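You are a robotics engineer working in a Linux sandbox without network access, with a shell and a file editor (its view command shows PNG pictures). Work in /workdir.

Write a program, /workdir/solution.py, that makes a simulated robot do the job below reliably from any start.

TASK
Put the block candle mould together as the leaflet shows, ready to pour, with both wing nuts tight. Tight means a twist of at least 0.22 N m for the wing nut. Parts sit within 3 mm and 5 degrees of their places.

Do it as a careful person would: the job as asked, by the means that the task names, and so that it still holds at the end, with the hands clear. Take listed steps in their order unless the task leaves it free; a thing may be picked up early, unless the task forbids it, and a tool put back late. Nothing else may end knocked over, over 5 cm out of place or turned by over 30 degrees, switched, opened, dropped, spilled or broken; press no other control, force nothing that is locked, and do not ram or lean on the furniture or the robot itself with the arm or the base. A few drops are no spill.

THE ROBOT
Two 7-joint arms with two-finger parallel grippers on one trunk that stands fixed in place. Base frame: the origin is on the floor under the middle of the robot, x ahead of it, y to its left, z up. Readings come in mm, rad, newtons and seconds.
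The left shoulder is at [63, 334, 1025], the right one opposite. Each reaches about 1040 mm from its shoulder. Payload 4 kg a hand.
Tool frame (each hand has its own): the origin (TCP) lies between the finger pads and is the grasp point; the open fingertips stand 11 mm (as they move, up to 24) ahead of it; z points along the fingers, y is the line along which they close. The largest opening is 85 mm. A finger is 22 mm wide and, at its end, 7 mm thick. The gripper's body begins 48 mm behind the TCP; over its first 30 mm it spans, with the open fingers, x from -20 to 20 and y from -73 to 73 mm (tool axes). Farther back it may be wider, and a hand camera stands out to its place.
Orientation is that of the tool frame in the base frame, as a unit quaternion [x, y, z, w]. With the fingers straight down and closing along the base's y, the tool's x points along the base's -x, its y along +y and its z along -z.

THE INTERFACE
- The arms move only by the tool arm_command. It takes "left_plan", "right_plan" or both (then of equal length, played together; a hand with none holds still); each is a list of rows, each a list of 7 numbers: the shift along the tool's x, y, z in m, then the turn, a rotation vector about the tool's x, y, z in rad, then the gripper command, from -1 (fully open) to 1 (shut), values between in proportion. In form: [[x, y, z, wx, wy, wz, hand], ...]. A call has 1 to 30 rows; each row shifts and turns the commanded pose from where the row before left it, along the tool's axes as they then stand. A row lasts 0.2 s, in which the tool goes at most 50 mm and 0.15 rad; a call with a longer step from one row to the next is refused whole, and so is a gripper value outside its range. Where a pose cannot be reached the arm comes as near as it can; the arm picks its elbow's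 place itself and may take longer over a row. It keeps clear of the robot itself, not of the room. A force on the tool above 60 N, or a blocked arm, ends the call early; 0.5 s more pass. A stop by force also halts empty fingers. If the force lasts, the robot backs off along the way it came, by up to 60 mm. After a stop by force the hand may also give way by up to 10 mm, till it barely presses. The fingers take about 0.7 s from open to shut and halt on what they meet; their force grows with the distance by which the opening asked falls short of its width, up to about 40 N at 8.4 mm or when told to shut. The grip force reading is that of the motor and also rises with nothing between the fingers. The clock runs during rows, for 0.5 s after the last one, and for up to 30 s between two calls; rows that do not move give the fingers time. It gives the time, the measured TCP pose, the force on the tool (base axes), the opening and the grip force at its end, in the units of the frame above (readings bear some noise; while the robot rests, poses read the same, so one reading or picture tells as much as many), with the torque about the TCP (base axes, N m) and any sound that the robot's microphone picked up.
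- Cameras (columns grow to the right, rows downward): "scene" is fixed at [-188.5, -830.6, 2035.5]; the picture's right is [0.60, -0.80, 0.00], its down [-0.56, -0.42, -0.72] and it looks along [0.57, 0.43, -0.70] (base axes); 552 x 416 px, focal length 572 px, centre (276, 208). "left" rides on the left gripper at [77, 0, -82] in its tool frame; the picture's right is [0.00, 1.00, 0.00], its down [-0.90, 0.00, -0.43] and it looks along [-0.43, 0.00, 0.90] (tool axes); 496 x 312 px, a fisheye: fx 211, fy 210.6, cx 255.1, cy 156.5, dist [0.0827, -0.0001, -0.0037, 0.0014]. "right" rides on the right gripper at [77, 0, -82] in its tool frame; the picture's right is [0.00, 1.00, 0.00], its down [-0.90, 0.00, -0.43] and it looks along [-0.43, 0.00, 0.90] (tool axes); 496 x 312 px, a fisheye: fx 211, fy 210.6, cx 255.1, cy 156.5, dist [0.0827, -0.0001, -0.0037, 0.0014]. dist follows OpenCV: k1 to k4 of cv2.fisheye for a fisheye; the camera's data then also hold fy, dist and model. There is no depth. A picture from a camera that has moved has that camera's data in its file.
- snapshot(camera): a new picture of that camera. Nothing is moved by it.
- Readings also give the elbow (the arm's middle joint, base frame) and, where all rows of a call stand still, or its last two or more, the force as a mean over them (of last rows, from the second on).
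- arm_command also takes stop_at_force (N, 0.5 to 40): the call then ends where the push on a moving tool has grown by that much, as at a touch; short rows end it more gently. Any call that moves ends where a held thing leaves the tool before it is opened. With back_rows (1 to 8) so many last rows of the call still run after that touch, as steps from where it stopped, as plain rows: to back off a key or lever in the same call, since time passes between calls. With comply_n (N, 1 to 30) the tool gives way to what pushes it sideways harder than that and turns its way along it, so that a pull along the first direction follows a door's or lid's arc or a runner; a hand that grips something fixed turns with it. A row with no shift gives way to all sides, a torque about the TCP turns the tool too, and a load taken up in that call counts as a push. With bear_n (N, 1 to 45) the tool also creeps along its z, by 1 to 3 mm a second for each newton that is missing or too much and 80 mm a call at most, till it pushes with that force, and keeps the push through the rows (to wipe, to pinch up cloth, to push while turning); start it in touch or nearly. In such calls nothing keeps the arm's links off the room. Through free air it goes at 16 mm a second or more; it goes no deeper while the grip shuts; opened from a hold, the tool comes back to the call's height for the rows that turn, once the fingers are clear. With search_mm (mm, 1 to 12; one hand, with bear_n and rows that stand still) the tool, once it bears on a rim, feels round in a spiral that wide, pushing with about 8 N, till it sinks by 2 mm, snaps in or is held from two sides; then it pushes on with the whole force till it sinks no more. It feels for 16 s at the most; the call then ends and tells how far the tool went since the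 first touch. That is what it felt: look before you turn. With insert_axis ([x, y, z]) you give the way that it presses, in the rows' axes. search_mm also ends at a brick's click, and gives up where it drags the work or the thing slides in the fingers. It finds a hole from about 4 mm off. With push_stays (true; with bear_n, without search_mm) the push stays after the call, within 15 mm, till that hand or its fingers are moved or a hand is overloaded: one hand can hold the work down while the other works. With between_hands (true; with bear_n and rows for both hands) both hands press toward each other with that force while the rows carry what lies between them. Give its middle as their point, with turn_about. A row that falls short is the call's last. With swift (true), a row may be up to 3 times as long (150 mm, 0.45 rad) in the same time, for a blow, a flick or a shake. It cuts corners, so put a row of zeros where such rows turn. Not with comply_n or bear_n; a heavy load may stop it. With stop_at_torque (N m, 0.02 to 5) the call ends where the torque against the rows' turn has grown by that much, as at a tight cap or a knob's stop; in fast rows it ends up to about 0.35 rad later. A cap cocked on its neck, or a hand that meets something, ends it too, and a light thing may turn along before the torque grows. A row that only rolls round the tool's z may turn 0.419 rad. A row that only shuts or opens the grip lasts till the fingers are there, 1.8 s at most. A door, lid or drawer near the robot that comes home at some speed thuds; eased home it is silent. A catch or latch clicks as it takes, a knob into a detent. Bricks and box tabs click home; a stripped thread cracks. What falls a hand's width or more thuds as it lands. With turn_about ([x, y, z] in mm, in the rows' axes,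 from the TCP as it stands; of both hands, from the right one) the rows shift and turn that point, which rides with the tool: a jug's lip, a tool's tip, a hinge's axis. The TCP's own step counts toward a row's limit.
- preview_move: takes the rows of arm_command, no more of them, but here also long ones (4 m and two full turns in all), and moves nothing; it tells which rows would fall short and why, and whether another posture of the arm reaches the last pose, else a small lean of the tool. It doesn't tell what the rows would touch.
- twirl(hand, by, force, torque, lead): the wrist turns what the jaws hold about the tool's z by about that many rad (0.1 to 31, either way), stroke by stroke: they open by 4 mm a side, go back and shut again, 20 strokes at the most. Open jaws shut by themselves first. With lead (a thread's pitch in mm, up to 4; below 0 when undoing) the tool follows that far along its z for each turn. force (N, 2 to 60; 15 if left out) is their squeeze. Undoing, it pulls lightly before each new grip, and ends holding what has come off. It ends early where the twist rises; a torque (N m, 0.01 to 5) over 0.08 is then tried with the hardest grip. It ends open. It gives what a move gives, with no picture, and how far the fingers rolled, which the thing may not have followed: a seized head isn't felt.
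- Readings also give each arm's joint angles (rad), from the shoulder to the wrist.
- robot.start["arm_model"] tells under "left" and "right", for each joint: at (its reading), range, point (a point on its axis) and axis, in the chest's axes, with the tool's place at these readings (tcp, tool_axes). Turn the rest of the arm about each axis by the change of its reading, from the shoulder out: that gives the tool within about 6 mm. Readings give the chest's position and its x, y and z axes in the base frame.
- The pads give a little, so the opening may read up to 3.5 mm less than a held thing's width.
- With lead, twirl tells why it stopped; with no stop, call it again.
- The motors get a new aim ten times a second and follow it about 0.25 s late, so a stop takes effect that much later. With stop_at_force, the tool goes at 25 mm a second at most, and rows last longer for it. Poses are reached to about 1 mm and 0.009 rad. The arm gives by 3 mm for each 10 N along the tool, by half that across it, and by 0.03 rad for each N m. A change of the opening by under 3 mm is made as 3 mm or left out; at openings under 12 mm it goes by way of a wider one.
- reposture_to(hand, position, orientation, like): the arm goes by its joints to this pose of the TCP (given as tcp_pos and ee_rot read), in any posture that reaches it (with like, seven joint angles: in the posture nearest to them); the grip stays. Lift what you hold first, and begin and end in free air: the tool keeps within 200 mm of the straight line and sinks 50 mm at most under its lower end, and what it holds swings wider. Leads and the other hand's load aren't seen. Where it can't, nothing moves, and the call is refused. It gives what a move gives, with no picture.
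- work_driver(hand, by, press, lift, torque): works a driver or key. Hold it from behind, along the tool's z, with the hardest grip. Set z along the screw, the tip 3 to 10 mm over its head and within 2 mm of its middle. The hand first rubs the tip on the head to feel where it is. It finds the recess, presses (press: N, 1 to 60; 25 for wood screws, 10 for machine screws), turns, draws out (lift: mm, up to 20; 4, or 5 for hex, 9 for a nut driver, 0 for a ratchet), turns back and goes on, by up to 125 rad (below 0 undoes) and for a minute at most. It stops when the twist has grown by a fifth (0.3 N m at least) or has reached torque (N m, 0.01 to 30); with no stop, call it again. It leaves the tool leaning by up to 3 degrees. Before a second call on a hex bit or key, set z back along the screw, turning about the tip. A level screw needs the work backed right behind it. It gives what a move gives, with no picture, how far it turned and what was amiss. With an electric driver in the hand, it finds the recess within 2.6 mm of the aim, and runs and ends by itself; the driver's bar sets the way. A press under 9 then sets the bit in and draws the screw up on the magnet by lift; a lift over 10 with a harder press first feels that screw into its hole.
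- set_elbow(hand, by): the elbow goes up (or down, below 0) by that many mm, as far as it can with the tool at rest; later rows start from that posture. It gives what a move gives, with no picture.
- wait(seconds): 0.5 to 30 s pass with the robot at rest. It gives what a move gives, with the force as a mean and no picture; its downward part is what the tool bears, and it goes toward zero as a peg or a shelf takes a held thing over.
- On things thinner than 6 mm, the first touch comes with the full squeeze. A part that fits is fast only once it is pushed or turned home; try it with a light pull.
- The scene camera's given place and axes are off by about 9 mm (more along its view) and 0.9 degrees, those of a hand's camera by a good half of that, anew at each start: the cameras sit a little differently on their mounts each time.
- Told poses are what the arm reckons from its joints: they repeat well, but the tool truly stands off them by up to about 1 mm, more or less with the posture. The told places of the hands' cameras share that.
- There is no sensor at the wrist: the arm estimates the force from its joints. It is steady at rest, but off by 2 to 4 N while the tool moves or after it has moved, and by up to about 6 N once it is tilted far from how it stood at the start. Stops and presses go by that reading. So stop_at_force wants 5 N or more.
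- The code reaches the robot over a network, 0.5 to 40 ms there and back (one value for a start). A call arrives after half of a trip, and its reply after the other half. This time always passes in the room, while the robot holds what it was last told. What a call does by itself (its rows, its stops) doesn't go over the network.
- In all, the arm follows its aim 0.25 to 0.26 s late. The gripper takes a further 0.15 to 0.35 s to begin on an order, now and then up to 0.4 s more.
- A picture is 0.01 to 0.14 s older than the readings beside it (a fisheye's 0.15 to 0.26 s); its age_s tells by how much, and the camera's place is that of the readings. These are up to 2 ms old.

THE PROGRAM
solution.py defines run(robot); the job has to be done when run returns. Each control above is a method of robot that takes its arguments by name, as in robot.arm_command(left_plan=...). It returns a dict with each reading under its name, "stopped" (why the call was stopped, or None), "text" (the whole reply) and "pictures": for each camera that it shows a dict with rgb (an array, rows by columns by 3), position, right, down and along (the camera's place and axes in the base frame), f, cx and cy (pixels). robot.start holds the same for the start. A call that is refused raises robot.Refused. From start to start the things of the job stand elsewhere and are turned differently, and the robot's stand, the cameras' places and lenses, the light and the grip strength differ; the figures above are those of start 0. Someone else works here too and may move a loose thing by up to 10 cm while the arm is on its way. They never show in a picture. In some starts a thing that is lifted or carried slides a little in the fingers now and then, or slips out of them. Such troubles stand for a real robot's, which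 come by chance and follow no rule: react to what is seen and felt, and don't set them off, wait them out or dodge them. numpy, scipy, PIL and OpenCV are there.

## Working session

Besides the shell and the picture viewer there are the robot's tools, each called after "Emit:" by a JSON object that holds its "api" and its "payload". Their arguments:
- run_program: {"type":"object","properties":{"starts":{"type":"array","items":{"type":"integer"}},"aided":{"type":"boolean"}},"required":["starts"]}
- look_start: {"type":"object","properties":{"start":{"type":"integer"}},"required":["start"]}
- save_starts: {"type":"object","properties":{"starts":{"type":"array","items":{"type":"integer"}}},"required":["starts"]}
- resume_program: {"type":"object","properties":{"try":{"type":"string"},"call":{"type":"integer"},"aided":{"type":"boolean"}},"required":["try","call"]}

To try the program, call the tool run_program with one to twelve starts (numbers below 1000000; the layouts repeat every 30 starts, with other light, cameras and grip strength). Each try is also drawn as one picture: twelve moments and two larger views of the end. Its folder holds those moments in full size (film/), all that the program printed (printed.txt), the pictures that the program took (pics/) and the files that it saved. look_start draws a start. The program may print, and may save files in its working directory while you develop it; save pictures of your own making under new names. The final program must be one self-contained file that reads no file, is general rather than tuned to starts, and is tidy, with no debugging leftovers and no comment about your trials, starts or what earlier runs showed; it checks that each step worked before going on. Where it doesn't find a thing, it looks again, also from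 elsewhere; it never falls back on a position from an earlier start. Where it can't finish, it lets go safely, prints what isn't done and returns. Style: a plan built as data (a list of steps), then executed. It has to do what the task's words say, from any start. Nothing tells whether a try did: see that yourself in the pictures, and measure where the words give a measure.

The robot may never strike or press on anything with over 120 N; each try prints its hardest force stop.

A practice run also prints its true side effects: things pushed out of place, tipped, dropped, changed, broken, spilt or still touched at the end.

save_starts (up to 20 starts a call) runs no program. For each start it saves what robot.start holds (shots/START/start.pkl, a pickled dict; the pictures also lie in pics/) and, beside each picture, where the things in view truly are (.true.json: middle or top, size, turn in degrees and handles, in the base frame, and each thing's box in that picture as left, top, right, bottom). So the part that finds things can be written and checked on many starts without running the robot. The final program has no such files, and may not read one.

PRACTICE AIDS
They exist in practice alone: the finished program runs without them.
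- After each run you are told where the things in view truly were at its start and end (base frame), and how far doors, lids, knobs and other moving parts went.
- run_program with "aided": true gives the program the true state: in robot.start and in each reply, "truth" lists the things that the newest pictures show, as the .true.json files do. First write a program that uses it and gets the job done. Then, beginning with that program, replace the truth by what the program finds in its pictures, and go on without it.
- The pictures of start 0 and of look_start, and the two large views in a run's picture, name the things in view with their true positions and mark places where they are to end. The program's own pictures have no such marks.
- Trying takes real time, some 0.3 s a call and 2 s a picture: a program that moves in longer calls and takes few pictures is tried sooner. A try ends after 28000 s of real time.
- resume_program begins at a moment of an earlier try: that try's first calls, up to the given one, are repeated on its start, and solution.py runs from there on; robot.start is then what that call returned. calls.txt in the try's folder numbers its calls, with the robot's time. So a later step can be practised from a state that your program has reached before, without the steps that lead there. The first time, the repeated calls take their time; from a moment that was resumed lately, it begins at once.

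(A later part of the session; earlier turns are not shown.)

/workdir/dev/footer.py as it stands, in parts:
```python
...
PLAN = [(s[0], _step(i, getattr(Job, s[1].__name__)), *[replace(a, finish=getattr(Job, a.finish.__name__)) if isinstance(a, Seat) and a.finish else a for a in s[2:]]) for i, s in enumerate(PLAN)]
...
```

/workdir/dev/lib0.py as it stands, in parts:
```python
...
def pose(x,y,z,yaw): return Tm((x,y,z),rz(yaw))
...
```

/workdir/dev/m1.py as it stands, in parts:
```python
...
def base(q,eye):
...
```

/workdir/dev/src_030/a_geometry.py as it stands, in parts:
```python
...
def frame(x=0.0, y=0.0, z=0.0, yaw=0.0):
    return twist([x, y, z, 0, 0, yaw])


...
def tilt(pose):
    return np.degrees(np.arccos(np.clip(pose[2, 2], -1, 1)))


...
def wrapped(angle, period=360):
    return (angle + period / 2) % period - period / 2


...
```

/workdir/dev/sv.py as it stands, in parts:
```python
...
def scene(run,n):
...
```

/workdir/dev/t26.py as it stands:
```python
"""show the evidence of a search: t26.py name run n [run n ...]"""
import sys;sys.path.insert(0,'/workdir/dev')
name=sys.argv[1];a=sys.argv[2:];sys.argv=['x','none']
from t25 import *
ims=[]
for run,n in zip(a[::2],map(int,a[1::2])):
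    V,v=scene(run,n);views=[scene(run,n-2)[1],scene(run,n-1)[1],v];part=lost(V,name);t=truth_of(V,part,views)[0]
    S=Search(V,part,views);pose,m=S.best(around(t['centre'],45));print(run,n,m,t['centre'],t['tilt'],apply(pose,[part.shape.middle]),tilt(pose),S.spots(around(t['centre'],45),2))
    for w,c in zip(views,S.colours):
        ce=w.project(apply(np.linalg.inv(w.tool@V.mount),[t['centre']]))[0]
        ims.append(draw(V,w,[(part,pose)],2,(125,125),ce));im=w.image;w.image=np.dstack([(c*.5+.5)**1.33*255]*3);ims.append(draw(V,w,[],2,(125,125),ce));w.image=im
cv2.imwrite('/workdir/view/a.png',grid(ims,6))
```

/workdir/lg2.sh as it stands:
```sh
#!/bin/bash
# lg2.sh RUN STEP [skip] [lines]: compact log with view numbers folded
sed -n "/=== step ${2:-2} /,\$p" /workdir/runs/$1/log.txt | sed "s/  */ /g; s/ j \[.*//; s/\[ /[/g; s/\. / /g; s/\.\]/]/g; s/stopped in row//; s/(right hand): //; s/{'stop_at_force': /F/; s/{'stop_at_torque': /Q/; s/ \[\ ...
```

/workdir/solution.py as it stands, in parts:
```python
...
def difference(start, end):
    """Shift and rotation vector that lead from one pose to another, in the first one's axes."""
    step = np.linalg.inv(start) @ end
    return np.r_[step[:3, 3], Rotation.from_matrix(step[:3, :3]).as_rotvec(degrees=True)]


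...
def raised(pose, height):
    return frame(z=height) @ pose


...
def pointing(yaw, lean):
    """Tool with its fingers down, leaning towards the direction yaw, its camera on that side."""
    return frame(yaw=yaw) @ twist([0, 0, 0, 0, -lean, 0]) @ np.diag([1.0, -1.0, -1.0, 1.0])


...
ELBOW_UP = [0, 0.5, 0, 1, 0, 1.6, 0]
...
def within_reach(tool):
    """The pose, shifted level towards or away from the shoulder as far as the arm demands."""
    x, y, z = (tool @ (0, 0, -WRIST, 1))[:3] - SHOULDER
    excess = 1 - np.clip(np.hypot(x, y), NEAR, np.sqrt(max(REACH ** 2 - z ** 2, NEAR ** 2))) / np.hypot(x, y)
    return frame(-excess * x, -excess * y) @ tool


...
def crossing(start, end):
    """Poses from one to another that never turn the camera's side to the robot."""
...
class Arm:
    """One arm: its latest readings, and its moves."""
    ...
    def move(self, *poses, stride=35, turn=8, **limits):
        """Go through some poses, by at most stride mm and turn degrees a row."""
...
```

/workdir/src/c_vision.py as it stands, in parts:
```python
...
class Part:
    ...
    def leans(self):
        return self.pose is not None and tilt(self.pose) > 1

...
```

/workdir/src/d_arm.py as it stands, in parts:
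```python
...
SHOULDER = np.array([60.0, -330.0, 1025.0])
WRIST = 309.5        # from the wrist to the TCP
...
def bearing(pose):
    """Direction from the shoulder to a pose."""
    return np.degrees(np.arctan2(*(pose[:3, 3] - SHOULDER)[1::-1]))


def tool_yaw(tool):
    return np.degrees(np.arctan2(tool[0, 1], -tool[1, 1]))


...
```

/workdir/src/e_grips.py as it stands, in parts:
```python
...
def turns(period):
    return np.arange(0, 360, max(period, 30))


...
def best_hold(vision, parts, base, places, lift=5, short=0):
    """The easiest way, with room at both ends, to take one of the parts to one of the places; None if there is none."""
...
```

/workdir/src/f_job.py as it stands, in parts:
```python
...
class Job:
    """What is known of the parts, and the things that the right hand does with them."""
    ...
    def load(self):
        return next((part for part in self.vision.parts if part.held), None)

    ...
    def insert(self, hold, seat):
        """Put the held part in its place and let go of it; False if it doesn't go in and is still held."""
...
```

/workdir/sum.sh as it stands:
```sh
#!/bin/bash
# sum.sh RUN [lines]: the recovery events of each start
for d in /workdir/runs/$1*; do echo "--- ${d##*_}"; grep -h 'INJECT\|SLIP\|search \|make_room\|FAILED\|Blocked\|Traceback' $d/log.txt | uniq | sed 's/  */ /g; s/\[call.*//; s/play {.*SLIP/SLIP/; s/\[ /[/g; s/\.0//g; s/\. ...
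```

Emit:
{"api": "run_program", "payload": {"starts": [0,1,4,6,7,11,19,21], "aided": true}}

```text
start 0: the program ran to its end; ended at 752 s after 502 calls; force stops 0; side effects: none; picture: runs/032_start0/film.png
truly, at the start (base frame, mm): mould base middle [622.0, -209.0, 967.0], turned -99.0 degrees; mould seal middle [661.0, -49.0, 906.0], turned -66.0 degrees; mould half middle [655.0, 78.0, 945.0], turned -83.0 degrees; mould half middle [556.0, 165.0, 945.0], turned 103.0 degrees; wide clamp band middle [552.0, -61.0, 907.0], turned -83.0 degrees; narrow clamp band middle [647.0, 155.0, 907.0], turned -57.0 degrees; mould bridge middle [614.0, -484.0, 921.0], turned -102.0 degrees; wick pin middle [761.0, -466.0, 968.0], turned -102.0 degrees; filling funnel middle [742.0, -553.0, 963.0], turned -102.0 degrees; wing nut middle [687.0, -454.0, 918.0], turned -110.0 degrees; wing nut middle [668.0, -542.0, 918.0], turned -94.0 degrees; leaflet middle [824.0, 53.0, 1033.0], turned -93.0 degrees
truly, at the end (base frame, mm): mould base middle [622.0, -209.0, 967.0], turned -99.0 degrees; mould seal middle [661.0, -49.0, 906.0], turned -66.0 degrees; mould half middle [655.0, 78.0, 945.0], turned -83.0 degrees; mould half middle [556.0, 165.0, 945.0], turned 103.0 degrees; wide clamp band middle [552.0, -61.0, 907.0], turned -83.0 degrees; narrow clamp band middle [647.0, 155.0, 907.0], turned -57.0 degrees; mould bridge middle [623.0, -208.0, 1015.0], turned -99.0 degrees; wick pin middle [623.0, -208.0, 980.0], turned 30.0 degrees; filling funnel middle [621.0, -221.0, 1040.0], turned -52.0 degrees; wing nut middle [613.0, -266.0, 1031.0], turned -178.0 degrees; wing nut middle [574.0, -493.0, 910.0], turned -102.0 degrees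; fittings rack middle [683.0, -499.0, 922.0], turned -102.0 degrees
truly, parts that move: top black chest drawer slides from 0 (shut) to 353 (open) mm: 0 at the start, 0 to 0 on the way, 0 at the end; second black chest drawer slides from 0 (shut) to 353 (open) mm: 0 at the start, 0 to 0 on the way, 0 at the end; window handle turns from 0 (shut) to 90 (open) degrees: 0 at the start, 0 to 0 on the way, 0 at the end
The mould is ready to pour.

start 1: the program ran to its end; ended at 1516 s after 964 calls; force stops 0; side effects: none; picture: runs/032_start1/film.png
truly, at the start (base frame, mm): mould base middle [612.0, -222.0, 967.0], turned -79.0 degrees; mould seal middle [637.0, -79.0, 906.0], turned -93.0 degrees; mould half middle [665.0, 23.0, 945.0], turned -100.0 degrees; mould half middle [672.0, 144.0, 945.0], turned 91.0 degrees; wide clamp band middle [536.0, -67.0, 907.0], turned -98.0 degrees; narrow clamp band middle [573.0, 58.0, 907.0], turned -89.0 degrees; mould bridge middle [582.0, -466.0, 921.0], turned -111.0 degrees; wick pin middle [730.0, -470.0, 968.0], turned -111.0 degrees; filling funnel middle [698.0, -554.0, 963.0], turned -111.0 degrees; wing nut middle [659.0, -447.0, 918.0], turned -119.0 degrees; wing nut middle [627.0, -532.0, 918.0], turned -103.0 degrees; leaflet middle [820.0, 89.0, 1033.0], turned -87.0 degrees; fittings rack middle [647.0, -491.0, 922.0], turned -111.0 degrees
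truly, at the end (base frame, mm): mould base middle [612.0, -222.0, 967.0], turned -79.0 degrees; mould seal middle [637.0, -79.0, 906.0], turned -93.0 degrees; mould half middle [665.0, 23.0, 945.0], turned -100.0 degrees; mould half middle [672.0, 144.0, 945.0], turned 91.0 degrees; wide clamp band middle [536.0, -67.0, 907.0], turned -98.0 degrees; narrow clamp band middle [573.0, 58.0, 907.0], turned -89.0 degrees; mould bridge middle [612.0, -222.0, 1015.0], turned -79.0 degrees; wick pin middle [562.0, 119.0, 904.0], turned 121.0 degrees; filling funnel middle [614.0, -235.0, 1040.0], turned 26.0 degrees; wing nut middle [600.0, -165.0, 1031.0], turned -23.0 degrees; wing nut middle [641.0, -506.0, 918.0], turned -101.0 degrees; fittings rack middle [663.0, -485.0, 922.0], turned -117.0 degrees
truly, parts that move: top black chest drawer slides from 0 (shut) to 353 (open) mm: 0 at the start, 0 to 0 on the way, 0 at the end; second black chest drawer slides from 0 (shut) to 353 (open) mm: 0 at the start, 0 to 0 on the way, 0 at the end
FAILED 11 the pin can't be brought to its place
The mould is ready to pour.

start 4: the program ran to its end; ended at 1338 s after 872 calls; force stops 0; side effects: none; picture: runs/032_start4/film.png
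truly, at the start (base frame, mm): mould base middle [617.0, -214.0, 967.0], turned -74.0 degrees; mould seal middle [665.0, -46.0, 906.0], turned -88.0 degrees; mould half middle [683.0, 57.0, 945.0], turned -67.0 degrees; mould half middle [569.0, 157.0, 945.0], turned 102.0 degrees; wide clamp band middle [571.0, -14.0, 907.0], turned -107.0 degrees; narrow clamp band middle [558.0, 77.0, 907.0], turned -73.0 degrees; mould bridge middle [577.0, -455.0, 921.0], turned -91.0 degrees; wick pin middle [717.0, -407.0, 968.0], turned -91.0 degrees; filling funnel middle [717.0, -497.0, 963.0], turned -91.0 degrees; wing nut middle [643.0, -411.0, 918.0], turned -99.0 degrees; wing nut middle [641.0, -501.0, 918.0], turned -83.0 degrees; leaflet middle [826.0, 54.0, 1033.0], turned -90.0 degrees
truly, at the end (base frame, mm): mould base middle [617.0, -214.0, 967.0], turned -74.0 degrees; mould seal middle [665.0, -46.0, 906.0], turned -88.0 degrees; mould half middle [683.0, 57.0, 945.0], turned -67.0 degrees; mould half middle [569.0, 157.0, 945.0], turned 102.0 degrees; wide clamp band middle [571.0, -14.0, 907.0], turned -107.0 degrees; narrow clamp band middle [558.0, 77.0, 907.0], turned -73.0 degrees; mould bridge middle [618.0, -213.0, 1015.0], turned -74.0 degrees; wick pin middle [678.0, -376.0, 913.0], turned -90.0 degrees; filling funnel middle [601.0, -318.0, 914.0], turned 136.0 degrees; wing nut middle [643.0, -410.0, 918.0], turned -99.0 degrees; wing nut middle [602.0, -158.0, 1031.0], turned -23.0 degrees; fittings rack middle [648.0, -456.0, 922.0], turned -91.0 degrees
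truly, parts that move: top black chest drawer slides from 0 (shut) to 353 (open) mm: 0 at the start, 0 to 0 on the way, 0 at the end; second black chest drawer slides from 0 (shut) to 353 (open) mm: 0 at the start, 0 to 0 on the way, 0 at the end
FAILED 11 there is no room to take the pin
FAILED 12 the funnel can't be brought to its place
The mould is ready to pour.

start 6: the program ran to its end; ended at 1761 s after 1196 calls; force stops 0; side effects: none; picture: runs/032_start6/film.png
truly, at the start (base frame, mm): mould base middle [625.0, -223.0, 967.0], turned -89.0 degrees; mould seal middle [640.0, -73.0, 906.0], turned -89.0 degrees; mould half middle [639.0, 52.0, 945.0], turned -83.0 degrees; mould half middle [560.0, 163.0, 945.0], turned 75.0 degrees; wide clamp band middle [566.0, -76.0, 907.0], turned -80.0 degrees; narrow clamp band middle [556.0, 86.0, 907.0], turned -109.0 degrees; mould bridge middle [562.0, -452.0, 921.0], turned -97.0 degrees; wick pin middle [707.0, -420.0, 968.0], turned -97.0 degrees; filling funnel middle [696.0, -509.0, 963.0], turned -97.0 degrees; wing nut middle [632.0, -415.0, 918.0], turned -105.0 degrees; wing nut middle [621.0, -505.0, 918.0], turned -89.0 degrees; fittings rack middle [632.0, -460.0, 922.0], turned -97.0 degrees
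truly, at the end (base frame, mm): mould base middle [625.0, -223.0, 967.0], turned -89.0 degrees; mould seal middle [640.0, -73.0, 906.0], turned -89.0 degrees; mould half middle [639.0, 52.0, 945.0], turned -83.0 degrees; mould half middle [560.0, 163.0, 945.0], turned 75.0 degrees; wide clamp band middle [566.0, -76.0, 907.0], turned -80.0 degrees; narrow clamp band middle [556.0, 86.0, 907.0], turned -109.0 degrees; mould bridge middle [626.0, -223.0, 1015.0], turned -89.0 degrees; wick pin middle [625.0, -224.0, 980.0], turned 60.0 degrees; filling funnel middle [826.0, -499.0, 933.0], turned 167.0 degrees; wing nut middle [632.0, -415.0, 918.0], turned -106.0 degrees; wing nut middle [626.0, -281.0, 1031.0], turned -34.0 degrees; fittings rack middle [632.0, -460.0, 922.0], turned -97.0 degrees
truly, parts that move: top black chest drawer slides from 0 (shut) to 353 (open) mm: 0 at the start, 0 to 0 on the way, 0 at the end
FAILED 12 the funnel can't be brought to its place
The mould is ready to pour.

start 7: the program ran to its end; ended at 1431 s after 1014 calls; force stops 0; side effects: none; picture: runs/032_start7/film.png
truly, at the start (base frame, mm): mould base middle [654.0, -232.0, 967.0], turned -81.0 degrees; mould seal middle [620.0, -86.0, 906.0], turned -74.0 degrees; mould half middle [651.0, 60.0, 945.0], turned -89.0 degrees; mould half middle [573.0, 168.0, 945.0], turned 96.0 degrees; wide clamp band middle [544.0, 9.0, 907.0], turned -88.0 degrees; narrow clamp band middle [673.0, 125.0, 907.0], turned -68.0 degrees; mould bridge middle [615.0, -504.0, 921.0], turned -66.0 degrees; wick pin middle [722.0, -401.0, 968.0], turned -66.0 degrees; filling funnel middle [759.0, -483.0, 963.0], turned -66.0 degrees; wing nut middle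 [656.0, -436.0, 918.0], turned -74.0 degrees; wing nut middle [693.0, -518.0, 918.0], turned -58.0 degrees
truly, at the end (base frame, mm): mould base middle [654.0, -232.0, 967.0], turned -81.0 degrees; mould seal middle [620.0, -86.0, 906.0], turned -74.0 degrees; mould half middle [651.0, 60.0, 945.0], turned -89.0 degrees; mould half middle [573.0, 168.0, 945.0], turned 96.0 degrees; wide clamp band middle [544.0, 9.0, 907.0], turned -88.0 degrees; narrow clamp band middle [673.0, 125.0, 907.0], turned -68.0 degrees; mould bridge middle [655.0, -231.0, 1015.0], turned -81.0 degrees; wick pin middle [715.0, -341.0, 912.0], turned 68.0 degrees; filling funnel middle [779.0, -202.0, 933.0], turned -114.0 degrees; wing nut middle [655.0, -436.0, 918.0], turned -74.0 degrees; wing nut middle [663.0, -289.0, 1031.0], turned -27.0 degrees; fittings rack middle [678.0, -475.0, 922.0], turned -66.0 degrees
truly, parts that move: top black chest drawer slides from 0 (shut) to 353 (open) mm: 0 at the start, 0 to 0 on the way, 0 at the end; second black chest drawer slides from 0 (shut) to 353 (open) mm: 0 at the start, 0 to 0 on the way, 0 at the end
FAILED 11 there is no room to take the pin
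FAILED 12 the funnel can't be brought to its place
The mould is ready to pour.

start 11: the program ran to its end; ended at 637 s after 421 calls; force stops 0; side effects: none; picture: runs/032_start11/film.png
truly, at the start (base frame, mm): mould base middle [657.0, -229.0, 967.0], turned -84.0 degrees; mould seal middle [639.0, -51.0, 906.0], turned -120.0 degrees; mould half middle [669.0, 45.0, 945.0], turned -73.0 degrees; mould half middle [571.0, 156.0, 945.0], turned 108.0 degrees; wide clamp band middle [544.0, -78.0, 907.0], turned -106.0 degrees; narrow clamp band middle [554.0, 45.0, 907.0], turned -120.0 degrees; mould bridge middle [587.0, -454.0, 921.0], turned -90.0 degrees; wick pin middle [726.0, -404.0, 968.0], turned -90.0 degrees; filling funnel middle [727.0, -493.0, 963.0], turned -90.0 degrees; wing nut middle [651.0, -409.0, 918.0], turned -98.0 degrees; wing nut middle [652.0, -499.0, 918.0], turned -82.0 degrees
truly, at the end (base frame, mm): mould base middle [657.0, -229.0, 967.0], turned -84.0 degrees; mould seal middle [639.0, -51.0, 906.0], turned -120.0 degrees; mould half middle [669.0, 45.0, 945.0], turned -73.0 degrees; mould half middle [571.0, 156.0, 945.0], turned 108.0 degrees; wide clamp band middle [544.0, -78.0, 907.0], turned -106.0 degrees; narrow clamp band middle [554.0, 45.0, 907.0], turned -120.0 degrees; mould bridge middle [657.0, -230.0, 1015.0], turned -84.0 degrees; wick pin middle [696.0, -417.0, 912.0], turned -175.0 degrees; filling funnel middle [686.0, -361.0, 918.0], turned -104.0 degrees; wing nut middle [651.0, -409.0, 918.0], turned -94.0 degrees; wing nut middle [663.0, -287.0, 1031.0], turned -24.0 degrees; fittings rack middle [657.0, -454.0, 922.0], turned -90.0 degrees
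truly, parts that move: top black chest drawer slides from 0 (shut) to 353 (open) mm: 0 at the start, 0 to 0 on the way, 0 at the end; second black chest drawer slides from 0 (shut) to 353 (open) mm: 0 at the start, 0 to 0 on the way, 0 at the end
FAILED 11 there is no room to take the pin
FAILED 12 there is no room to take the funnel
The mould is ready to pour.

start 19: the program ran to its end; ended at 1865 s after 1365 calls; force stops 0; side effects: none; picture: runs/032_start19/film.png
truly, at the start (base frame, mm): mould base middle [635.0, -208.0, 967.0], turned -94.0 degrees; mould seal middle [655.0, -18.0, 906.0], turned -80.0 degrees; mould half middle [625.0, 79.0, 945.0], turned -81.0 degrees; mould half middle [591.0, 160.0, 945.0], turned 124.0 degrees; wide clamp band middle [553.0, -51.0, 907.0], turned -100.0 degrees; narrow clamp band middle [549.0, 62.0, 907.0], turned -105.0 degrees; mould bridge middle [610.0, -450.0, 921.0], turned -82.0 degrees; wick pin middle [741.0, -381.0, 968.0], turned -82.0 degrees; filling funnel middle [754.0, -469.0, 963.0], turned -82.0 degrees; wing nut middle [668.0, -396.0, 918.0], turned -90.0 degrees; wing nut middle [681.0, -485.0, 918.0], turned -74.0 degrees; leaflet middle [821.0, 75.0, 1033.0], turned -86.0 degrees
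truly, at the end (base frame, mm): mould base middle [635.0, -207.0, 967.0], turned -94.0 degrees; mould seal middle [655.0, -18.0, 906.0], turned -80.0 degrees; mould half middle [625.0, 79.0, 945.0], turned -81.0 degrees; mould half middle [591.0, 160.0, 945.0], turned 124.0 degrees; wide clamp band middle [553.0, -51.0, 907.0], turned -100.0 degrees; narrow clamp band middle [549.0, 62.0, 907.0], turned -105.0 degrees; mould bridge middle [635.0, -208.0, 1015.0], turned -94.0 degrees; wick pin middle [634.0, -208.0, 980.0], turned -153.0 degrees; filling funnel middle [634.0, -221.0, 1040.0], turned -75.0 degrees; wing nut middle [667.0, -396.0, 918.0], turned -90.0 degrees; wing nut middle [639.0, -150.0, 1031.0], turned -11.0 degrees; fittings rack middle [679.0, -440.0, 922.0], turned -82.0 degrees
truly, parts that move: top black chest drawer slides from 0 (shut) to 353 (open) mm: 0 at the start, 0 to 0 on the way, 0 at the end; second black chest drawer slides from 0 (shut) to 353 (open) mm: 0 at the start, 0 to 0 on the way, 0 at the end
The mould is ready to pour.

start 21: the program ran to its end; ended at 683 s after 444 calls; force stops 0; side effects: none; picture: runs/032_start21/film.png
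truly, at the start (base frame, mm): mould base middle [653.0, -240.0, 967.0], turned -89.0 degrees; mould seal middle [536.0, -177.0, 906.0], turned -83.0 degrees; mould half middle [640.0, 21.0, 945.0], turned -76.0 degrees; mould half middle [642.0, 152.0, 945.0], turned 99.0 degrees; wide clamp band middle [550.0, -80.0, 907.0], turned -77.0 degrees; narrow clamp band middle [574.0, 105.0, 907.0], turned -85.0 degrees; mould bridge middle [566.0, -450.0, 921.0], turned -88.0 degrees; wick pin middle [704.0, -395.0, 968.0], turned -88.0 degrees; filling funnel middle [708.0, -484.0, 963.0], turned -88.0 degrees; wing nut middle [630.0, -402.0, 918.0], turned -96.0 degrees; wing nut middle [633.0, -492.0, 918.0], turned -80.0 degrees
truly, at the end (base frame, mm): mould base middle [653.0, -240.0, 967.0], turned -89.0 degrees; mould seal middle [536.0, -177.0, 906.0], turned -83.0 degrees; mould half middle [640.0, 21.0, 945.0], turned -76.0 degrees; mould half middle [642.0, 152.0, 945.0], turned 99.0 degrees; wide clamp band middle [550.0, -80.0, 907.0], turned -77.0 degrees; narrow clamp band middle [574.0, 105.0, 907.0], turned -85.0 degrees; mould bridge middle [653.0, -239.0, 1015.0], turned -88.0 degrees; wick pin middle [654.0, -240.0, 980.0], turned -78.0 degrees; filling funnel middle [654.0, -253.0, 1040.0], turned -89.0 degrees; wing nut middle [629.0, -402.0, 918.0], turned -96.0 degrees; wing nut middle [655.0, -298.0, 1031.0], turned -40.0 degrees; fittings rack middle [636.0, -447.0, 922.0], turned -88.0 degrees
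truly, parts that move: top black chest drawer slides from 0 (shut) to 353 (open) mm: 0 at the start, 0 to 0 on the way, 0 at the end; second black chest drawer slides from 0 (shut) to 353 (open) mm: 0 at the start, 0 to 0 on the way, 0 at the end
The mould is ready to pour.
```

```bash
cd /workdir; ./sum.sh 032 400 | grep -v 'search \(bridge\|nut\)' | awk '/^---/{n=0} {if(n++<15)print}' | cut -c1-90
```

```text
--- start0
 INJECT bridge moved [-0 0 58]
 INJECT nut moved [-4 51 147]
 INJECT pin moved [-33 7 96]
 search pin m0.95 [672.2 -471.1 912.5] tilt 87 T[673 -471 912] 88
 INJECT funnel moved [0 -0 102]
 search funnel m0.74 [742 -553.5 963.5] tilt 0 T[742 -553 963] 0
--- start1
 INJECT bridge moved [4 35 139]
 INJECT nut moved [1 16 148]
 INJECT pin moved [-61 15 131]
 search pin m0.82 [615.3 -443.2 912.7] tilt 87 T[616 -442 912] 88
 !! Blocked the arm can't get where it has to go
 !! Blocked the arm can't get where it has to go
 !! Blocked the arm can't get where it has to go
 search pin m0.55 [552.6 -465 908.9] tilt 87 T[618 -440 912] 88
 search pin m0.77 [617.8 -440.6 912.4] tilt 88 T[618 -440 912] 88
 !! Blocked the arm can't get where it has to go
 !! Blocked the arm can't get where it has to go
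 !! Blocked the arm can't get where it has to go
 search pin m0.76 [620.5 -441.9 911.7] tilt 88 T[621 -441 912] 88
 >make_room 
--- start11
 INJECT bridge moved [0 0 70]
 INJECT nut moved [3 37 148]
 INJECT pin moved [-19 3 95]
 search pin m0.79 [664.6 -436.3 913 ] tilt 88 T[664 -436 912] 88
 SLIP pin moved [0 2 59]
 search pin m0.69 [696.1 -416.7 914.7] tilt 91 T[696 -417 912] 88
 >make_room 
 FAILED 11 there is no room to take the pin
 INJECT funnel moved [-39 143 123]
 search funnel m0.58 [686 -360.5 920.9] tilt 65 T[686 -361 918] 64
 search funnel m0.58 [686.8 -360.8 919.3] tilt 64 T[686 -361 918] 64
 search funnel m0.61 [687.6 -361.3 917.6] tilt 64 T[686 -361 918] 64
 >make_room 
 FAILED 12 there is no room to take the funnel
--- start19
 INJECT bridge moved [-0 -0 93]
 INJECT nut moved [-2 25 146]
 INJECT pin moved [-22 1 84]
 search pin m0.82 [896.1 -361.1 904.2] tilt 86 T[897 -361 904] 88
 !! Blocked the arm can't get where it has to go
 !! Blocked the arm can't get where it has to go
 !! Blocked the arm can't get where it has to go
 search pin m0.82 [896.2 -360.9 903.7] tilt 86 T[897 -361 904] 88
 !! Blocked the arm can't get where it has to go
 !! Blocked the arm can't get where it has to go
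 !! Blocked the arm can't get where it has to go
 search pin m0.82 [896.5 -362.5 903.9] tilt 87 T[897 -362 904] 88
 !! Blocked the arm can't get where it has to go
 !! Blocked the arm can't get where it has to go
--- start21
 INJECT bridge moved [-0 0 59]
 INJECT nut moved [7 53 147]
 INJECT pin moved [-67 157 143]
 search pin m0.77 [638.9 -237.4 980.4] tilt 1 T[637 -237 980] 0
 INJECT funnel moved [-0 0 46]
 search funnel m0.72 [707.7 -483.8 963.5] tilt 0 T[707 -485 963] 0
--- start4
 INJECT bridge moved [-0 -1 47]
 INJECT nut moved [-0 0 46]
 INJECT pin moved [-14 1 95]
 search pin m0.87 [679.7 -374.4 910.8] tilt 99 T[677 -375 913] 98
 >make_room 
 FAILED 11 there is no room to take the pin
 INJECT funnel moved [-60 168 125]
 search funnel m0.70 [600 -317.7 914.8] tilt 70 T[599 -318 914] 71
 search funnel m0.53 [599.1 -315.4 914.1] tilt 69 T[599 -318 914] 71
 search funnel m0.66 [600.1 -317.7 914.4] tilt 70 T[599 -318 914] 71
 search funnel m0.64 [600.4 -318 915 ] tilt 70 T[599 -318 914] 71
 search funnel m0.69 [600.4 -317.9 914.9] tilt 70 T[599 -318 914] 71
 !! Blocked the arm can't get where it has to go
 !! Blocked the arm can't get where it has to go
--- start6
 INJECT bridge moved [-0 -0 70]
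 INJECT nut moved [-1 -0 90]
 INJECT pin moved [-18 2 59]
 search pin m0.81 [639 -433.8 911.8] tilt 87 T[639 -434 912] 88
 search pin m0.79 [622.9 -240.6 979.9] tilt 5 T[622 -241 980] 5
 INJECT funnel moved [-0 0 103]
 search funnel m0.58 [825.9 -497.8 934.6] tilt 179 T[826 -499 933] 180
 search funnel m0.54 [825.9 -498 934.9] tilt 179 T[826 -499 933] 180
 search funnel m0.55 [825.5 -498.2 936.4] tilt 180 T[826 -499 933] 180
 >make_room 
 search funnel m0.58 [825.9 -497.7 934.7] tilt 180 T[826 -499 933] 180
 search funnel m0.59 [825.7 -498.1 935.7] tilt 180 T[826 -499 933] 180
 search funnel m0.58 [825.5 -497.7 936.3] tilt 179 T[826 -499 933] 180
 >make_room 
--- start7
 INJECT bridge moved [-0 -0 93]
 INJECT pin moved [-50 6 142]
 search pin m0.70 [715.2 -340.7 911.8] tilt 97 T[715 -341 912] 97
 >make_room 
 FAILED 11 there is no room to take the pin
 INJECT funnel moved [0 -0 45]
 search funnel m0.59 [757 -483.1 967.2] tilt 1 T[759 -483 963] 0
 search funnel m0.56 [757.1 -483.7 967 ] tilt 2 T[759 -483 963] 0
 search funnel m0.67 [762.5 -486.3 964.3] tilt 11 T[759 -483 963] 0
 search funnel m0.68 [778.4 -201.6 935.2] tilt 180 T[779 -202 933] 180
 >make_room 
 search funnel m0.65 [778.3 -201.7 934.7] tilt 179 T[779 -202 933] 180
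 >make_room 
 search funnel m0.62 [778.1 -201.9 934.7] tilt 179 T[779 -202 933] 180
```

```bash
cd /workdir && ./lg2.sh 032_start1 11 8 32 | cut -c1-150; grep -B6 -m1 '>reposture' <(sed -n '/=== step 11/,$p' runs/032_start1/log.txt) | cut -c1-200; grep -i -m3 'refus' runs/032_start1/calls.txt | cut -c1-400; python3 -c "
import pickle
d=pickle.load(open('shots/1/start.pkl','rb'))
import pprint
m=d['arm_model']['right']
print(m.keys() if isinstance(m,dict) else m)
pprint.pprint(m,width=200)"
```

```text
 INJECT pin moved [-61 15 131]
 !! Slipped injected
 !! Slipped injected
 >let_go pin 0
 >locate pin
 v43 v44 v45 v46 v47 v48 search pin m0.82 [594 -438] [615.3 -443.2 912.7] tilt 87 [([616.0, -442.0, 912.0], 88)]
 at [670.21 -456.22 910.2 -13.34 87.45] TRUE [616 -442 902 -102] tilt 88
 >take pin w11 at(0, 0) lean57 c12.6
 v49 >locate pin
 at [670.56 -456.65 910.2 -16 87.45] TRUE [616 -442 902 -102] tilt 88
 v50 = True [670.15 -457.09 910.2 -16.35 87.45] w 10.6 TRUE [616 -442 902 -102] tilt 88
 >aim pin w11 at(0, 0) lean57 c12.6
 >reposture
 !! Blocked the arm can't get where it has to go
 !! Blocked the arm can't get where it has to go
 !! Blocked the arm can't get where it has to go
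 >let_go pin 10.6
 >set_down
 >locate pin
 v51 v52 v53 v54 v55 v56 search pin m0.55 [579 -429] [552.6 -465 908.9] tilt 87 [([618.0, -440.0, 912.0], 88)]
 v57 v58 v59 search pin m0.77 [570 -427] [617.8 -440.6 912.4] tilt 88 [([618.0, -440.0, 912.0], 88)]
 at [672.2 -455.91 910.67 -15.7 88.25] TRUE [618 -440 902 -104] tilt 88
 >take pin w11 at(0, 0) lean58 c12.5
 v60 >locate pin
 at [672.26 -456.28 910.67 -15.73 88.25] TRUE [618 -440 902 -104] tilt 88
 v61 = True [672.21 -456.92 910.67 -16.28 88.25] w 10.6 TRUE [618 -440 902 -104] tilt 88
 >aim pin w11 at(0, 0) lean58 c12.5
 >reposture
 !! Blocked the arm can't get where it has to go
 !! Blocked the arm can't get where it has to go
 !! Blocked the arm can't get where it has to go
 >let_go pin 10.6
         at [ 670.56 -456.65  910.2   -16.     87.45] TRUE [ 616. -442.  902. -102.] tilt 88
       = False
     view 50 call 313 [ 563.  -426.1  964.3] j [ 0.1  0.3  0.3  2.  -0.1  0.4 -0. ]
     = True [ 670.15 -457.09  910.2   -16.35   87.45] w 10.6 TRUE [ 616. -442.  902. -102.] tilt 88
   >insert pin w11 at(0, 0) lean57 c12.6  [call 316 t495.8]
     >aim pin w11 at(0, 0) lean57 c12.6  [call 316 t495.8]
       >reposture  [call 317 t500.6]
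dict_keys(['at', 'range', 'point', 'axis', 'slides', 'tcp', 'tool_axes'])
{'at': [-0.13701, -0.02234, 0.16005, 1.39382, 0.00384, 1.76994, -2.84593],
 'axis': [[0.0, 0.0, 1.0], [0.1366, 0.9906, 0.0], [0.0222, -0.0031, -0.9998], [0.2928, 0.9562, 0.0036], [-0.9371, 0.2876, -0.1978], [0.2935, 0.956, -0.0002], [0.0001, 0.0001, 1.0]],
 'point': [[60.0, -330.0, -128.4], [59.3, -335.3, 0.0], [53.7, -341.0, 210.3], [50.9, -334.3, 420.7], [248.1, -388.1, 461.9], [347.4, -418.4, 482.9], [347.5, -418.3, 315.4]],
 'range': [[-3.05433, 3.05433], [-2.19911, 2.19911], [-3.05433, 3.05433], [0.03491, 2.53073], [-3.05433, 3.05433], [-2.04204, 2.04204], [-3.05433, 3.05433]],
 'slides': [False, False, False, False, False, False, False],
 'tcp': [347.5, -418.3, 173.4],
 'tool_axes': [[-1.0, 0.0021, 0.0001], [0.0021, 1.0, -0.0001], [-0.0001, -0.0001, -1.0]]}
```

```bash
cd /workdir && ls runs/032_start1 | grep -v '^v[0-9]' | head -20; sed -n '315,320p' runs/032_start1/calls.txt | cut -c1-500; cat > dev/t27.py <<'EOF'
"""replan at a saved view: t27.py run n name"""
import sys,time;sys.path.insert(0,'/workdir/dev')
from sv import *
SEAT={s[2]:s[3] for s in PLAN if len(s)>2}
def setup(run,n,name):
    V,v=scene(run,n);j=Job.__new__(Job);j.vision=V;j.base=V.parts[0];c=[p for p in V.parts if p.name==name];part=([p for p in c if p.leans()] or c)[0];seat=SEAT[name]
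    places=[q@frame(yaw=t) for q in seat.places for t in turns(seat.period)]
    def onward(parts):
        return best_hold(V,[p for p in parts if not (p.leans() and p.stands)],j.base.pose,places,seat.lead-seat.short+5,seat.short+seat.drops)
    return j,part,onward,v
def desc(t): return '%s yaw%.0f lean%.0f wrist%s'%(np.round(t[:3,3]),wrapped(tool_yaw(t)-bearing(t)),180-tilt(t),np.round((t@(0,0,-WRIST,1))[:3]-SHOULDER))
if __name__=='__main__':
    j,part,onward,v=setup(sys.argv[1],int(sys.argv[2]),sys.argv[3]);h=onward([part])
    print(desc(part.pose@frame(yaw=h.turn)@h.tool),'->',desc(j.base.pose@h.place@h.tool))
EOF
python3 dev/t27.py 032_start1 49 pin
```

```text
calls.txt
film
film.png
log.txt
pics
printed.txt
solution.py
state0.pkl
state1.pkl
state11.pkl
state12.pkl
state7.pkl
state8.pkl
state9.pkl
315 494.4 s arm_command
316 495.8 s arm_command
317 500.6 s arm_command
318 503.0 s arm_command
319 509.1 s arm_command
320 511.0 s arm_command
[ 561. -430.  936.] yaw-2 lean30 wrist[350. -65. 179.] -> [ 617. -244. 1036.] yaw-88 lean57 wrist[ 607. -169.  178.]
```

```bash
cd /workdir && cat > /tmp/p.py <<'EOF'
def run(robot):
    arm = Arm(robot, "right"); f = open("log.txt", "a")
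    arm.opening = 0
    b = np.array([617., -244.]); br = bearing(frame(*b))
    goal = frame(*b, 1168) @ pointing(br - 88, 57)
    start = within_reach(raised(arm.tool, 125))
    arm.move(start)
    for pose in crossing(arm.tool, goal):
        d = difference(arm.tool, pose)
        arm.move(pose)
        r = robot.wait(seconds=0.5)
        print(np.round(pose[:3, 3]), np.round(difference(arm.tool, pose), 1), np.round(r["right_joint angles"], 2), np.round(r["right_elbow"]), file=f)
    d = difference(arm.tool, goal)
    r = robot.preview_move(right_plan=[[*(d[:3] / 1000).tolist(), *np.radians(d[3:]).tolist(), 1.0]])
    print({k: v for k, v in r.items() if k not in ("pictures",)}, file=f)
    try:
        r = robot.reposture_to(hand="right", position=goal[:3, 3].tolist(), like=ELBOW_UP, orientation=Rotation.from_matrix(goal[:3, :3]).as_quat().tolist())
        print(r["text"][:300], file=f)
    except robot.Refused as e:
        print("REFUSED", e, file=f)
EOF
cat src/[a-d]_*.py /tmp/p.py > solution.py
```

```text
(no output)
```

Emit:
{"api": "resume_program", "payload": {"try": "032_start1", "call": 316}}

```text
start 1: the program ran to its end; ended at 514 s after 19 calls; force stops 0; side effects: mould pin is still touched; picture: runs/033_start1/film.png
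truly, at the start (base frame, mm): mould base middle [612.0, -222.0, 967.0], turned -79.0 degrees; mould seal middle [637.0, -79.0, 906.0], turned -93.0 degrees; mould half middle [665.0, 23.0, 945.0], turned -100.0 degrees; mould half middle [672.0, 144.0, 945.0], turned 91.0 degrees; wide clamp band middle [536.0, -67.0, 907.0], turned -98.0 degrees; narrow clamp band middle [573.0, 58.0, 907.0], turned -89.0 degrees; mould bridge middle [582.0, -466.0, 921.0], turned -111.0 degrees; wick pin middle [730.0, -470.0, 968.0], turned -111.0 degrees; filling funnel middle [698.0, -554.0, 963.0], turned -111.0 degrees; wing nut middle [659.0, -447.0, 918.0], turned -119.0 degrees; wing nut middle [627.0, -532.0, 918.0], turned -103.0 degrees; leaflet middle [820.0, 89.0, 1033.0], turned -87.0 degrees; fittings rack middle [647.0, -491.0, 922.0], turned -111.0 degrees
truly, at the end (base frame, mm): mould base middle [612.0, -222.0, 967.0], turned -79.0 degrees; mould seal middle [637.0, -79.0, 906.0], turned -93.0 degrees; mould half middle [665.0, 23.0, 945.0], turned -100.0 degrees; mould half middle [672.0, 144.0, 945.0], turned 91.0 degrees; wide clamp band middle [536.0, -67.0, 907.0], turned -98.0 degrees; narrow clamp band middle [573.0, 58.0, 907.0], turned -89.0 degrees; mould bridge middle [612.0, -222.0, 1015.0], turned -79.0 degrees; wick pin middle [629.0, -303.0, 1173.0], turned 175.0 degrees; filling funnel middle [699.0, -553.0, 963.0], turned -112.0 degrees; wing nut middle [600.0, -165.0, 1031.0], turned -23.0 degrees; wing nut middle [627.0, -514.0, 920.0], turned -96.0 degrees; fittings rack middle [649.0, -490.0, 922.0], turned -112.0 degrees; top black chest drawer middle [649.0, -190.0, 765.0], slid to 0.0 (shut 0.0, open 353.0); leaflet middle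 [820.0, 89.0, 1033.0], turned -87.0 degrees
truly, parts that move: top black chest drawer slides from 0 (shut) to 353 (open) mm: 0 at the start, 0 to 0 on the way, 0 at the end; second black chest drawer slides from 0 (shut) to 353 (open) mm: 0 at the start, 0 to 0 on the way, 0 at the end
```

```bash
cd /workdir && cut -c1-900 runs/033_start1/log.txt
```

```text
[ 568. -403. 1075.] [-1.   0.9 -0.  -0.  -0.4  0.1] [ 0.43  0.14  0.51  1.8   0.2   0.68 -0.48] [ 118. -310. 1441.]
[ 575. -380. 1088.] [-0.5 -0.2 -0.7  0.   0.2 -0. ] [ 0.58  0.16  0.54  1.76  0.41  0.75 -0.86] [ 122. -296. 1440.]
[ 582. -358. 1101.] [ 0.8 -0.2  0.5 -0.2 -0.1  0. ] [ 0.72  0.21  0.57  1.71  0.55  0.86 -1.17] [ 133. -275. 1436.]
[ 589. -335. 1115.] [ 0.   0.5 -0.5  0.1 -0.2 -0.1] [ 0.85  0.3   0.64  1.61  0.59  0.99 -1.35] [ 149. -238. 1426.]
[ 596. -312. 1128.] [ 0.5  0.   0.2  0.1  0.2 -0.1] [ 0.9   0.41  0.67  1.46  0.58  1.15 -1.47] [ 171. -201. 1410.]
[ 603. -289. 1141.] [-0.1 -0.6  0.8  0.1 -0.1  0. ] [ 0.92  0.53  0.69  1.29  0.56  1.32 -1.54] [ 197. -161. 1385.]
[ 610. -267. 1155.] [-0.7 -0.3 -1.  -0.1  0.2  0.3] [ 0.9   0.67  0.71  1.07  0.52  1.52 -1.57] [ 230. -128. 1353.]
[ 617. -244. 1168.] [ 0.2  0.3  0.4 -0.   0.2 -0.4] [ 0.83  0.83  0.74  0.76  0.48  1.77 -1.57] [ 276. -102. 1305.]
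{'stopped': None, 'text': 'every row is in reach', 'every row is in reach': ''}
clock: 514.0
left_tcp_pos: [329.7, 399.8, 1199.9]
left_ee_rot: [1.0, -0.003, 0.001, 0.001]
left_force: [-0.2, -0.1, -1.9]
left_ft_torque: [0.06, -0.24, 0.05]
left_grip_width: 85.1
left_grasp_force: 0.0
left_joint angles: [-0.534, -0.065, -0.244, 1.426, -0.019, 1.778, 0.29]
left_elbow: [32.1, 320.1, 
```

```bash
cd /workdir && for c in "4 pin" "7 pin" "11 pin" "11 funnel" "4 funnel" "6 funnel" "7 funnel" "1 pin"; do set -- $c; n=$(grep -B1 "search $2" runs/032_start$1/log.txt | grep -o 'view [0-9]*' | cut -c6- | tail -1); echo -n "032_start$1 $n "; done > /tmp/v.txt; cat /tmp/v.txt; python3 dev/sv.py $(cat /tmp/v.txt) -raw -s 250,200 -c '(255,150)' -f 1.5 -n 4
```

```text
032_start4 49 032_start7 49 032_start11 57 032_start11 73 032_start4 182 032_start6 292 032_start7 241 032_start1 177 
```

View /workdir/view/a.png

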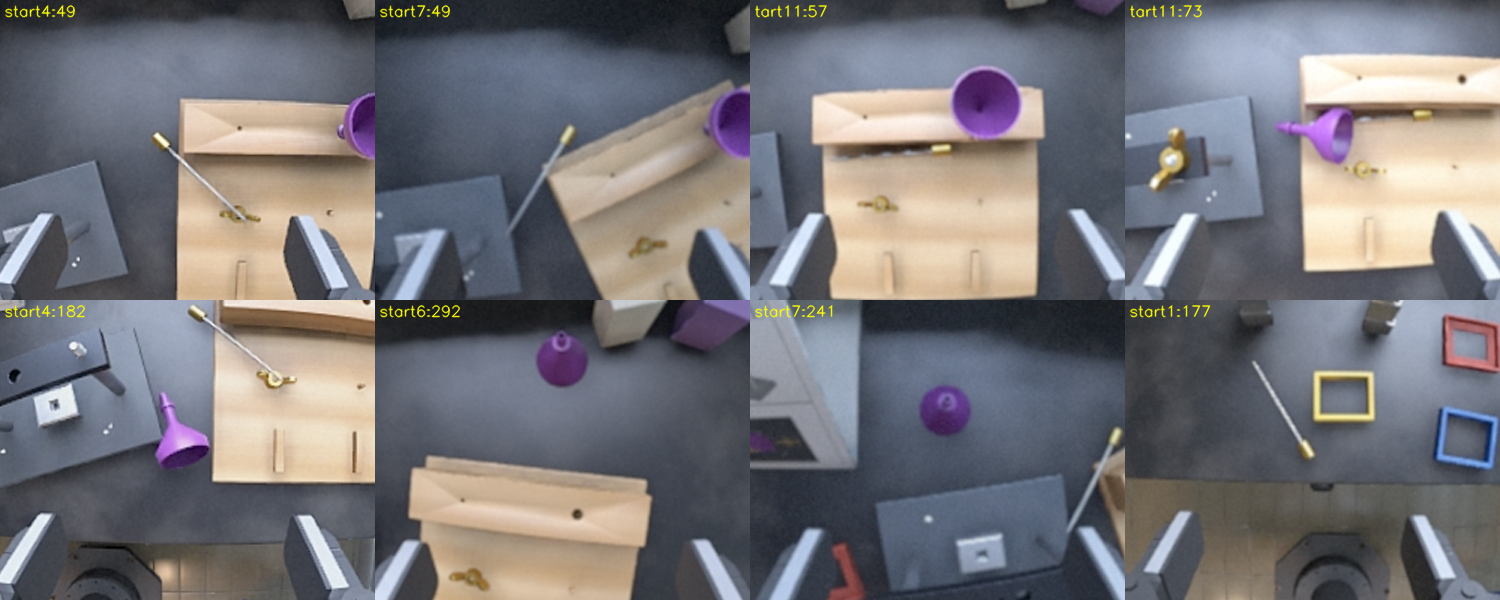

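```bash
cd /workdir && ./lg2.sh 032_start7 12 14 26 | cut -c1-130; echo ======; ./lg2.sh 032_start4 12 12 34 | cut -c1-130; echo =====; ./lg2.sh 032_start1 11 52 34 | cut -c1-130
```

```text
 v59 v60 v61 search funnel m0.56 [761 -485] [757.1 -483.7 967 ] tilt 2 [([759.0, -483.0, 963.0], 0)]
 v62 v63 v64 search funnel m0.67 [805 -469] [762.5 -486.3 964.3] tilt 11 [([759.0, -483.0, 963.0], 0)]
 at [767.89 -489.51 931.37 -30.82 10.7 ] TRUE [759 -483 930 -63] tilt 0
 >take funnel w44.5 at(0, 0) lean20 c0.4
 v65 >locate funnel
 at [768.7 -488.21 931.37 -28.1 10.7 ] TRUE [759 -483 930 -63] tilt 0
 v66 = True [767.78 -488.12 931.37 -28.14 10.7 ] w 45.2 TRUE [759 -483 930 -63] tilt 0
 >aim funnel w44.5 at(0, 0) lean20 c0.4
 v67 load True [657.85 -244.38 1055.33 8.3 0.14] m0.61 inhand [-5.76 0.45 78.99] TRUE [653 -245 1051 -27] tilt 11
 v68 load True [656.63 -245.16 1029.83 8.26 0.3 ] m0.64 inhand [-5.71 0.48 79.35] TRUE [652 -245 1025 -27] tilt 11
 >lower funnel w44.5 at(0, 0) lean20 c0.4
 play F6} [651.7 -245.3 1098.7] yaw9 w 45.2  5 
 >aim funnel w44.5 at(0, 0) lean20 c0.4
 v69 load True [656.26 -244.8 1054.87 8.08 0.06] m0.62 inhand [-5.72 0.5 79.24] TRUE [652 -245 1050 -27] tilt 11
 v70 load True [657.28 -245.09 1030.39 8.53 0.09] m0.62 inhand [-5.69 0.5 79.4 ] TRUE [653 -246 1026 -26] tilt 11
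 >lower funnel w44.5 at(0, 0) lean20 c0.4
 play F6} [651.2 -244.7 1098.5] yaw8 w 45.2  5 
 play F6} [653.1 -244.7 1098.2] yaw8 w 44.9  5 
 play F6} [652.3 -243.2 1098.1] yaw8 w 44.9  5 
 play F6} [650.4 -243.2 1097.5] yaw8 w 44.9  5 
 play {} [649 -245 1083.8] yaw8 w 49.9 ['heard: thud']
 >seated funnel w44.5 at(0, 0) lean20 c0.4
 >gap funnel w44.5 at(0, 0) lean20 c0.4
 v71 v72 gap inf [-0.19 1.04 -0.28 0.01 0.39 -0 ] [657.22 -243.62 1005.72 8.47 0.39] m0.15 TRUE [779 -202 900 -114] tilt 180
 >locate funnel
 v73 v74 v75 v76 v77 v78 search funnel m0.68 [775 -202] [778.4 -201.6 935.2] tilt 180 [([779.0, -202.0, 933.0], 180)]
======
 >locate funnel
 v53 v54 v55 v56 v57 v58 search funnel m0.70 [580 -322] [600 -317.7 914.8] tilt 70 [([599.0, -318.0, 914.0], 71)]
 at [629.45 -306.86 903.07 20.13 69.54] TRUE [599 -318 873 128] tilt 71
 >take funnel w44.5 at(0, 0) lean60 c3.3
 v59 >locate funnel
 at [631.31 -306.44 903.07 20.12 69.54] TRUE [599 -318 873 128] tilt 71
 v60 >locate funnel
 v61 v62 v63 v64 v65 v66 search funnel m0.53 [580 -323] [599.1 -315.4 914.1] tilt 69 [([599.0, -318.0, 914.0], 71)]
 v67 v68 v69 search funnel m0.66 [576 -327] [600.1 -317.7 914.4] tilt 70 [([599.0, -318.0, 914.0], 71)]
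 at [629.66 -307.15 902.74 19.64 69.56] TRUE [599 -318 873 128] tilt 71
 = False [629.66 -307.15 902.74 19.64 69.56] w 85.1 TRUE [599 -318 873 128] tilt 71
 >take funnel w44.5 at(0, 0) lean60 c3.3
 v70 >locate funnel
 at [631.1 -306.37 902.74 20.67 69.56] TRUE [599 -318 873 128] tilt 71
 v71 >locate funnel
 v72 v73 v74 v75 v76 v77 search funnel m0.64 [580 -323] [600.4 -318 915 ] tilt 70 [([599.0, -318.0, 914.0], 71)]
 v78 v79 v80 search funnel m0.69 [576 -323] [600.4 -317.9 914.9] tilt 70 [([599.0, -318.0, 914.0], 71)]
 at [630.04 -307.24 903.37 19.83 69.9 ] TRUE [599 -318 873 128] tilt 71
 = False [630.04 -307.24 903.37 19.83 69.9 ] w 85.1 TRUE [599 -318 873 128] tilt 71
 >take funnel w44.5 at(0, 0) lean60 c3.3
 v81 >locate funnel
 at [630.83 -305.96 903.37 20.68 69.9 ] TRUE [599 -318 873 128] tilt 71
 v82 = True [631.62 -306.44 903.37 19.78 69.9 ] w 45.9 TRUE [599 -318 873 128] tilt 71
 >aim funnel w44.5 at(0, 0) lean60 c3.3
 >reposture
 !! Blocked the arm can't get where it has to go
 !! Blocked the arm can't get where it has to go
 !! Blocked the arm can't get where it has to go
 >let_go funnel 45.9
 >set_down
 >locate funnel
 v83 v84 v85 v86 v87 v88 search funnel m0.67 [580 -323] [599.5 -317.6 914.6] tilt 70 [([598.0, -318.0, 914.0], 71)]
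 at [628.95 -306.43 903.1 20.8 69.91] TRUE [598 -318 873 128] tilt 71
 >take funnel w44.5 at(0, 0) lean60 c3.3
=====
 v71 v72 v73 v74 v75 v76 search pin m0.59 [574 -410] [620.3 -441.1 926.1] tilt 109 [([621.0, -441.0, 912.0], 88)]
 v77 v78 v79 search pin m0.50 [574 -429] [621.4 -438.8 912.5] tilt 90 [([621.0, -441.0, 912.0], 88)]
 v80 v81 v82 search pin m0.82 [574 -429] [620.4 -441.8 912.5] tilt 89 [([621.0, -441.0, 912.0], 88)]
 at [674.33 -458.59 911.24 -17.32 88.73] TRUE [621 -441 902 -106] tilt 88
 = False [674.33 -458.59 911.24 -17.32 88.73] w 85.1 TRUE [621 -441 902 -106] tilt 88
 >take pin w11 at(0, 0) lean59 c12.2
 v83 >locate pin
 at [674.17 -458.79 911.24 -17.74 88.73] TRUE [621 -441 902 -106] tilt 88
 v84 = True [673.98 -458.9 911.24 -17.8 88.73] w 10.6 TRUE [621 -441 902 -106] tilt 88
 >aim pin w11 at(0, 0) lean59 c12.2
 >reposture
 !! Blocked the arm can't get where it has to go
 !! Blocked the arm can't get where it has to go
 !! Blocked the arm can't get where it has to go
 >let_go pin 10.6
 >set_down
 >locate pin
 v85 v86 v87 v88 v89 v90 search pin m0.77 [578 -428] [624.6 -443.5 912.2] tilt 87 [([625.0, -443.0, 912.0], 88)]
 at [678.02 -461.75 909.63 -18.86 87.4 ] TRUE [625 -443 902 -107] tilt 88
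 >take pin w11 at(0, 0) lean57 c10.8
 v91 >locate pin
 at [676.86 -464.67 909.63 -22.88 87.4 ] TRUE [625 -443 902 -107] tilt 88
 v92 = True [676.81 -464.35 909.63 -22.94 87.4 ] w 10.6 TRUE [625 -443 902 -107] tilt 88
 >aim pin w11 at(0, 0) lean57 c10.8
 >reposture
 !! Blocked the arm can't get where it has to go
 !! Blocked the arm can't get where it has to go
 !! Blocked the arm can't get where it has to go
 >let_go pin 10.6
 >set_down
 >locate pin
 v93 v94 v95 v96 v97 v98 search pin m0.50 [583 -424] [626.9 -441.4 933 ] tilt 111 [([628.0, -441.0, 912.0], 88)]
 v99 v100 v101 search pin m0.41 [639 -508] [623.3 -525.9 952.5] tilt 148 [([628.0, -441.0, 912.0], 88)]
 v102 v103 v104 search pin m0.49 [583 -428] [570.7 -444.8 962.5] tilt 154 [([628.0, -441.0, 912.0], 88)]
```

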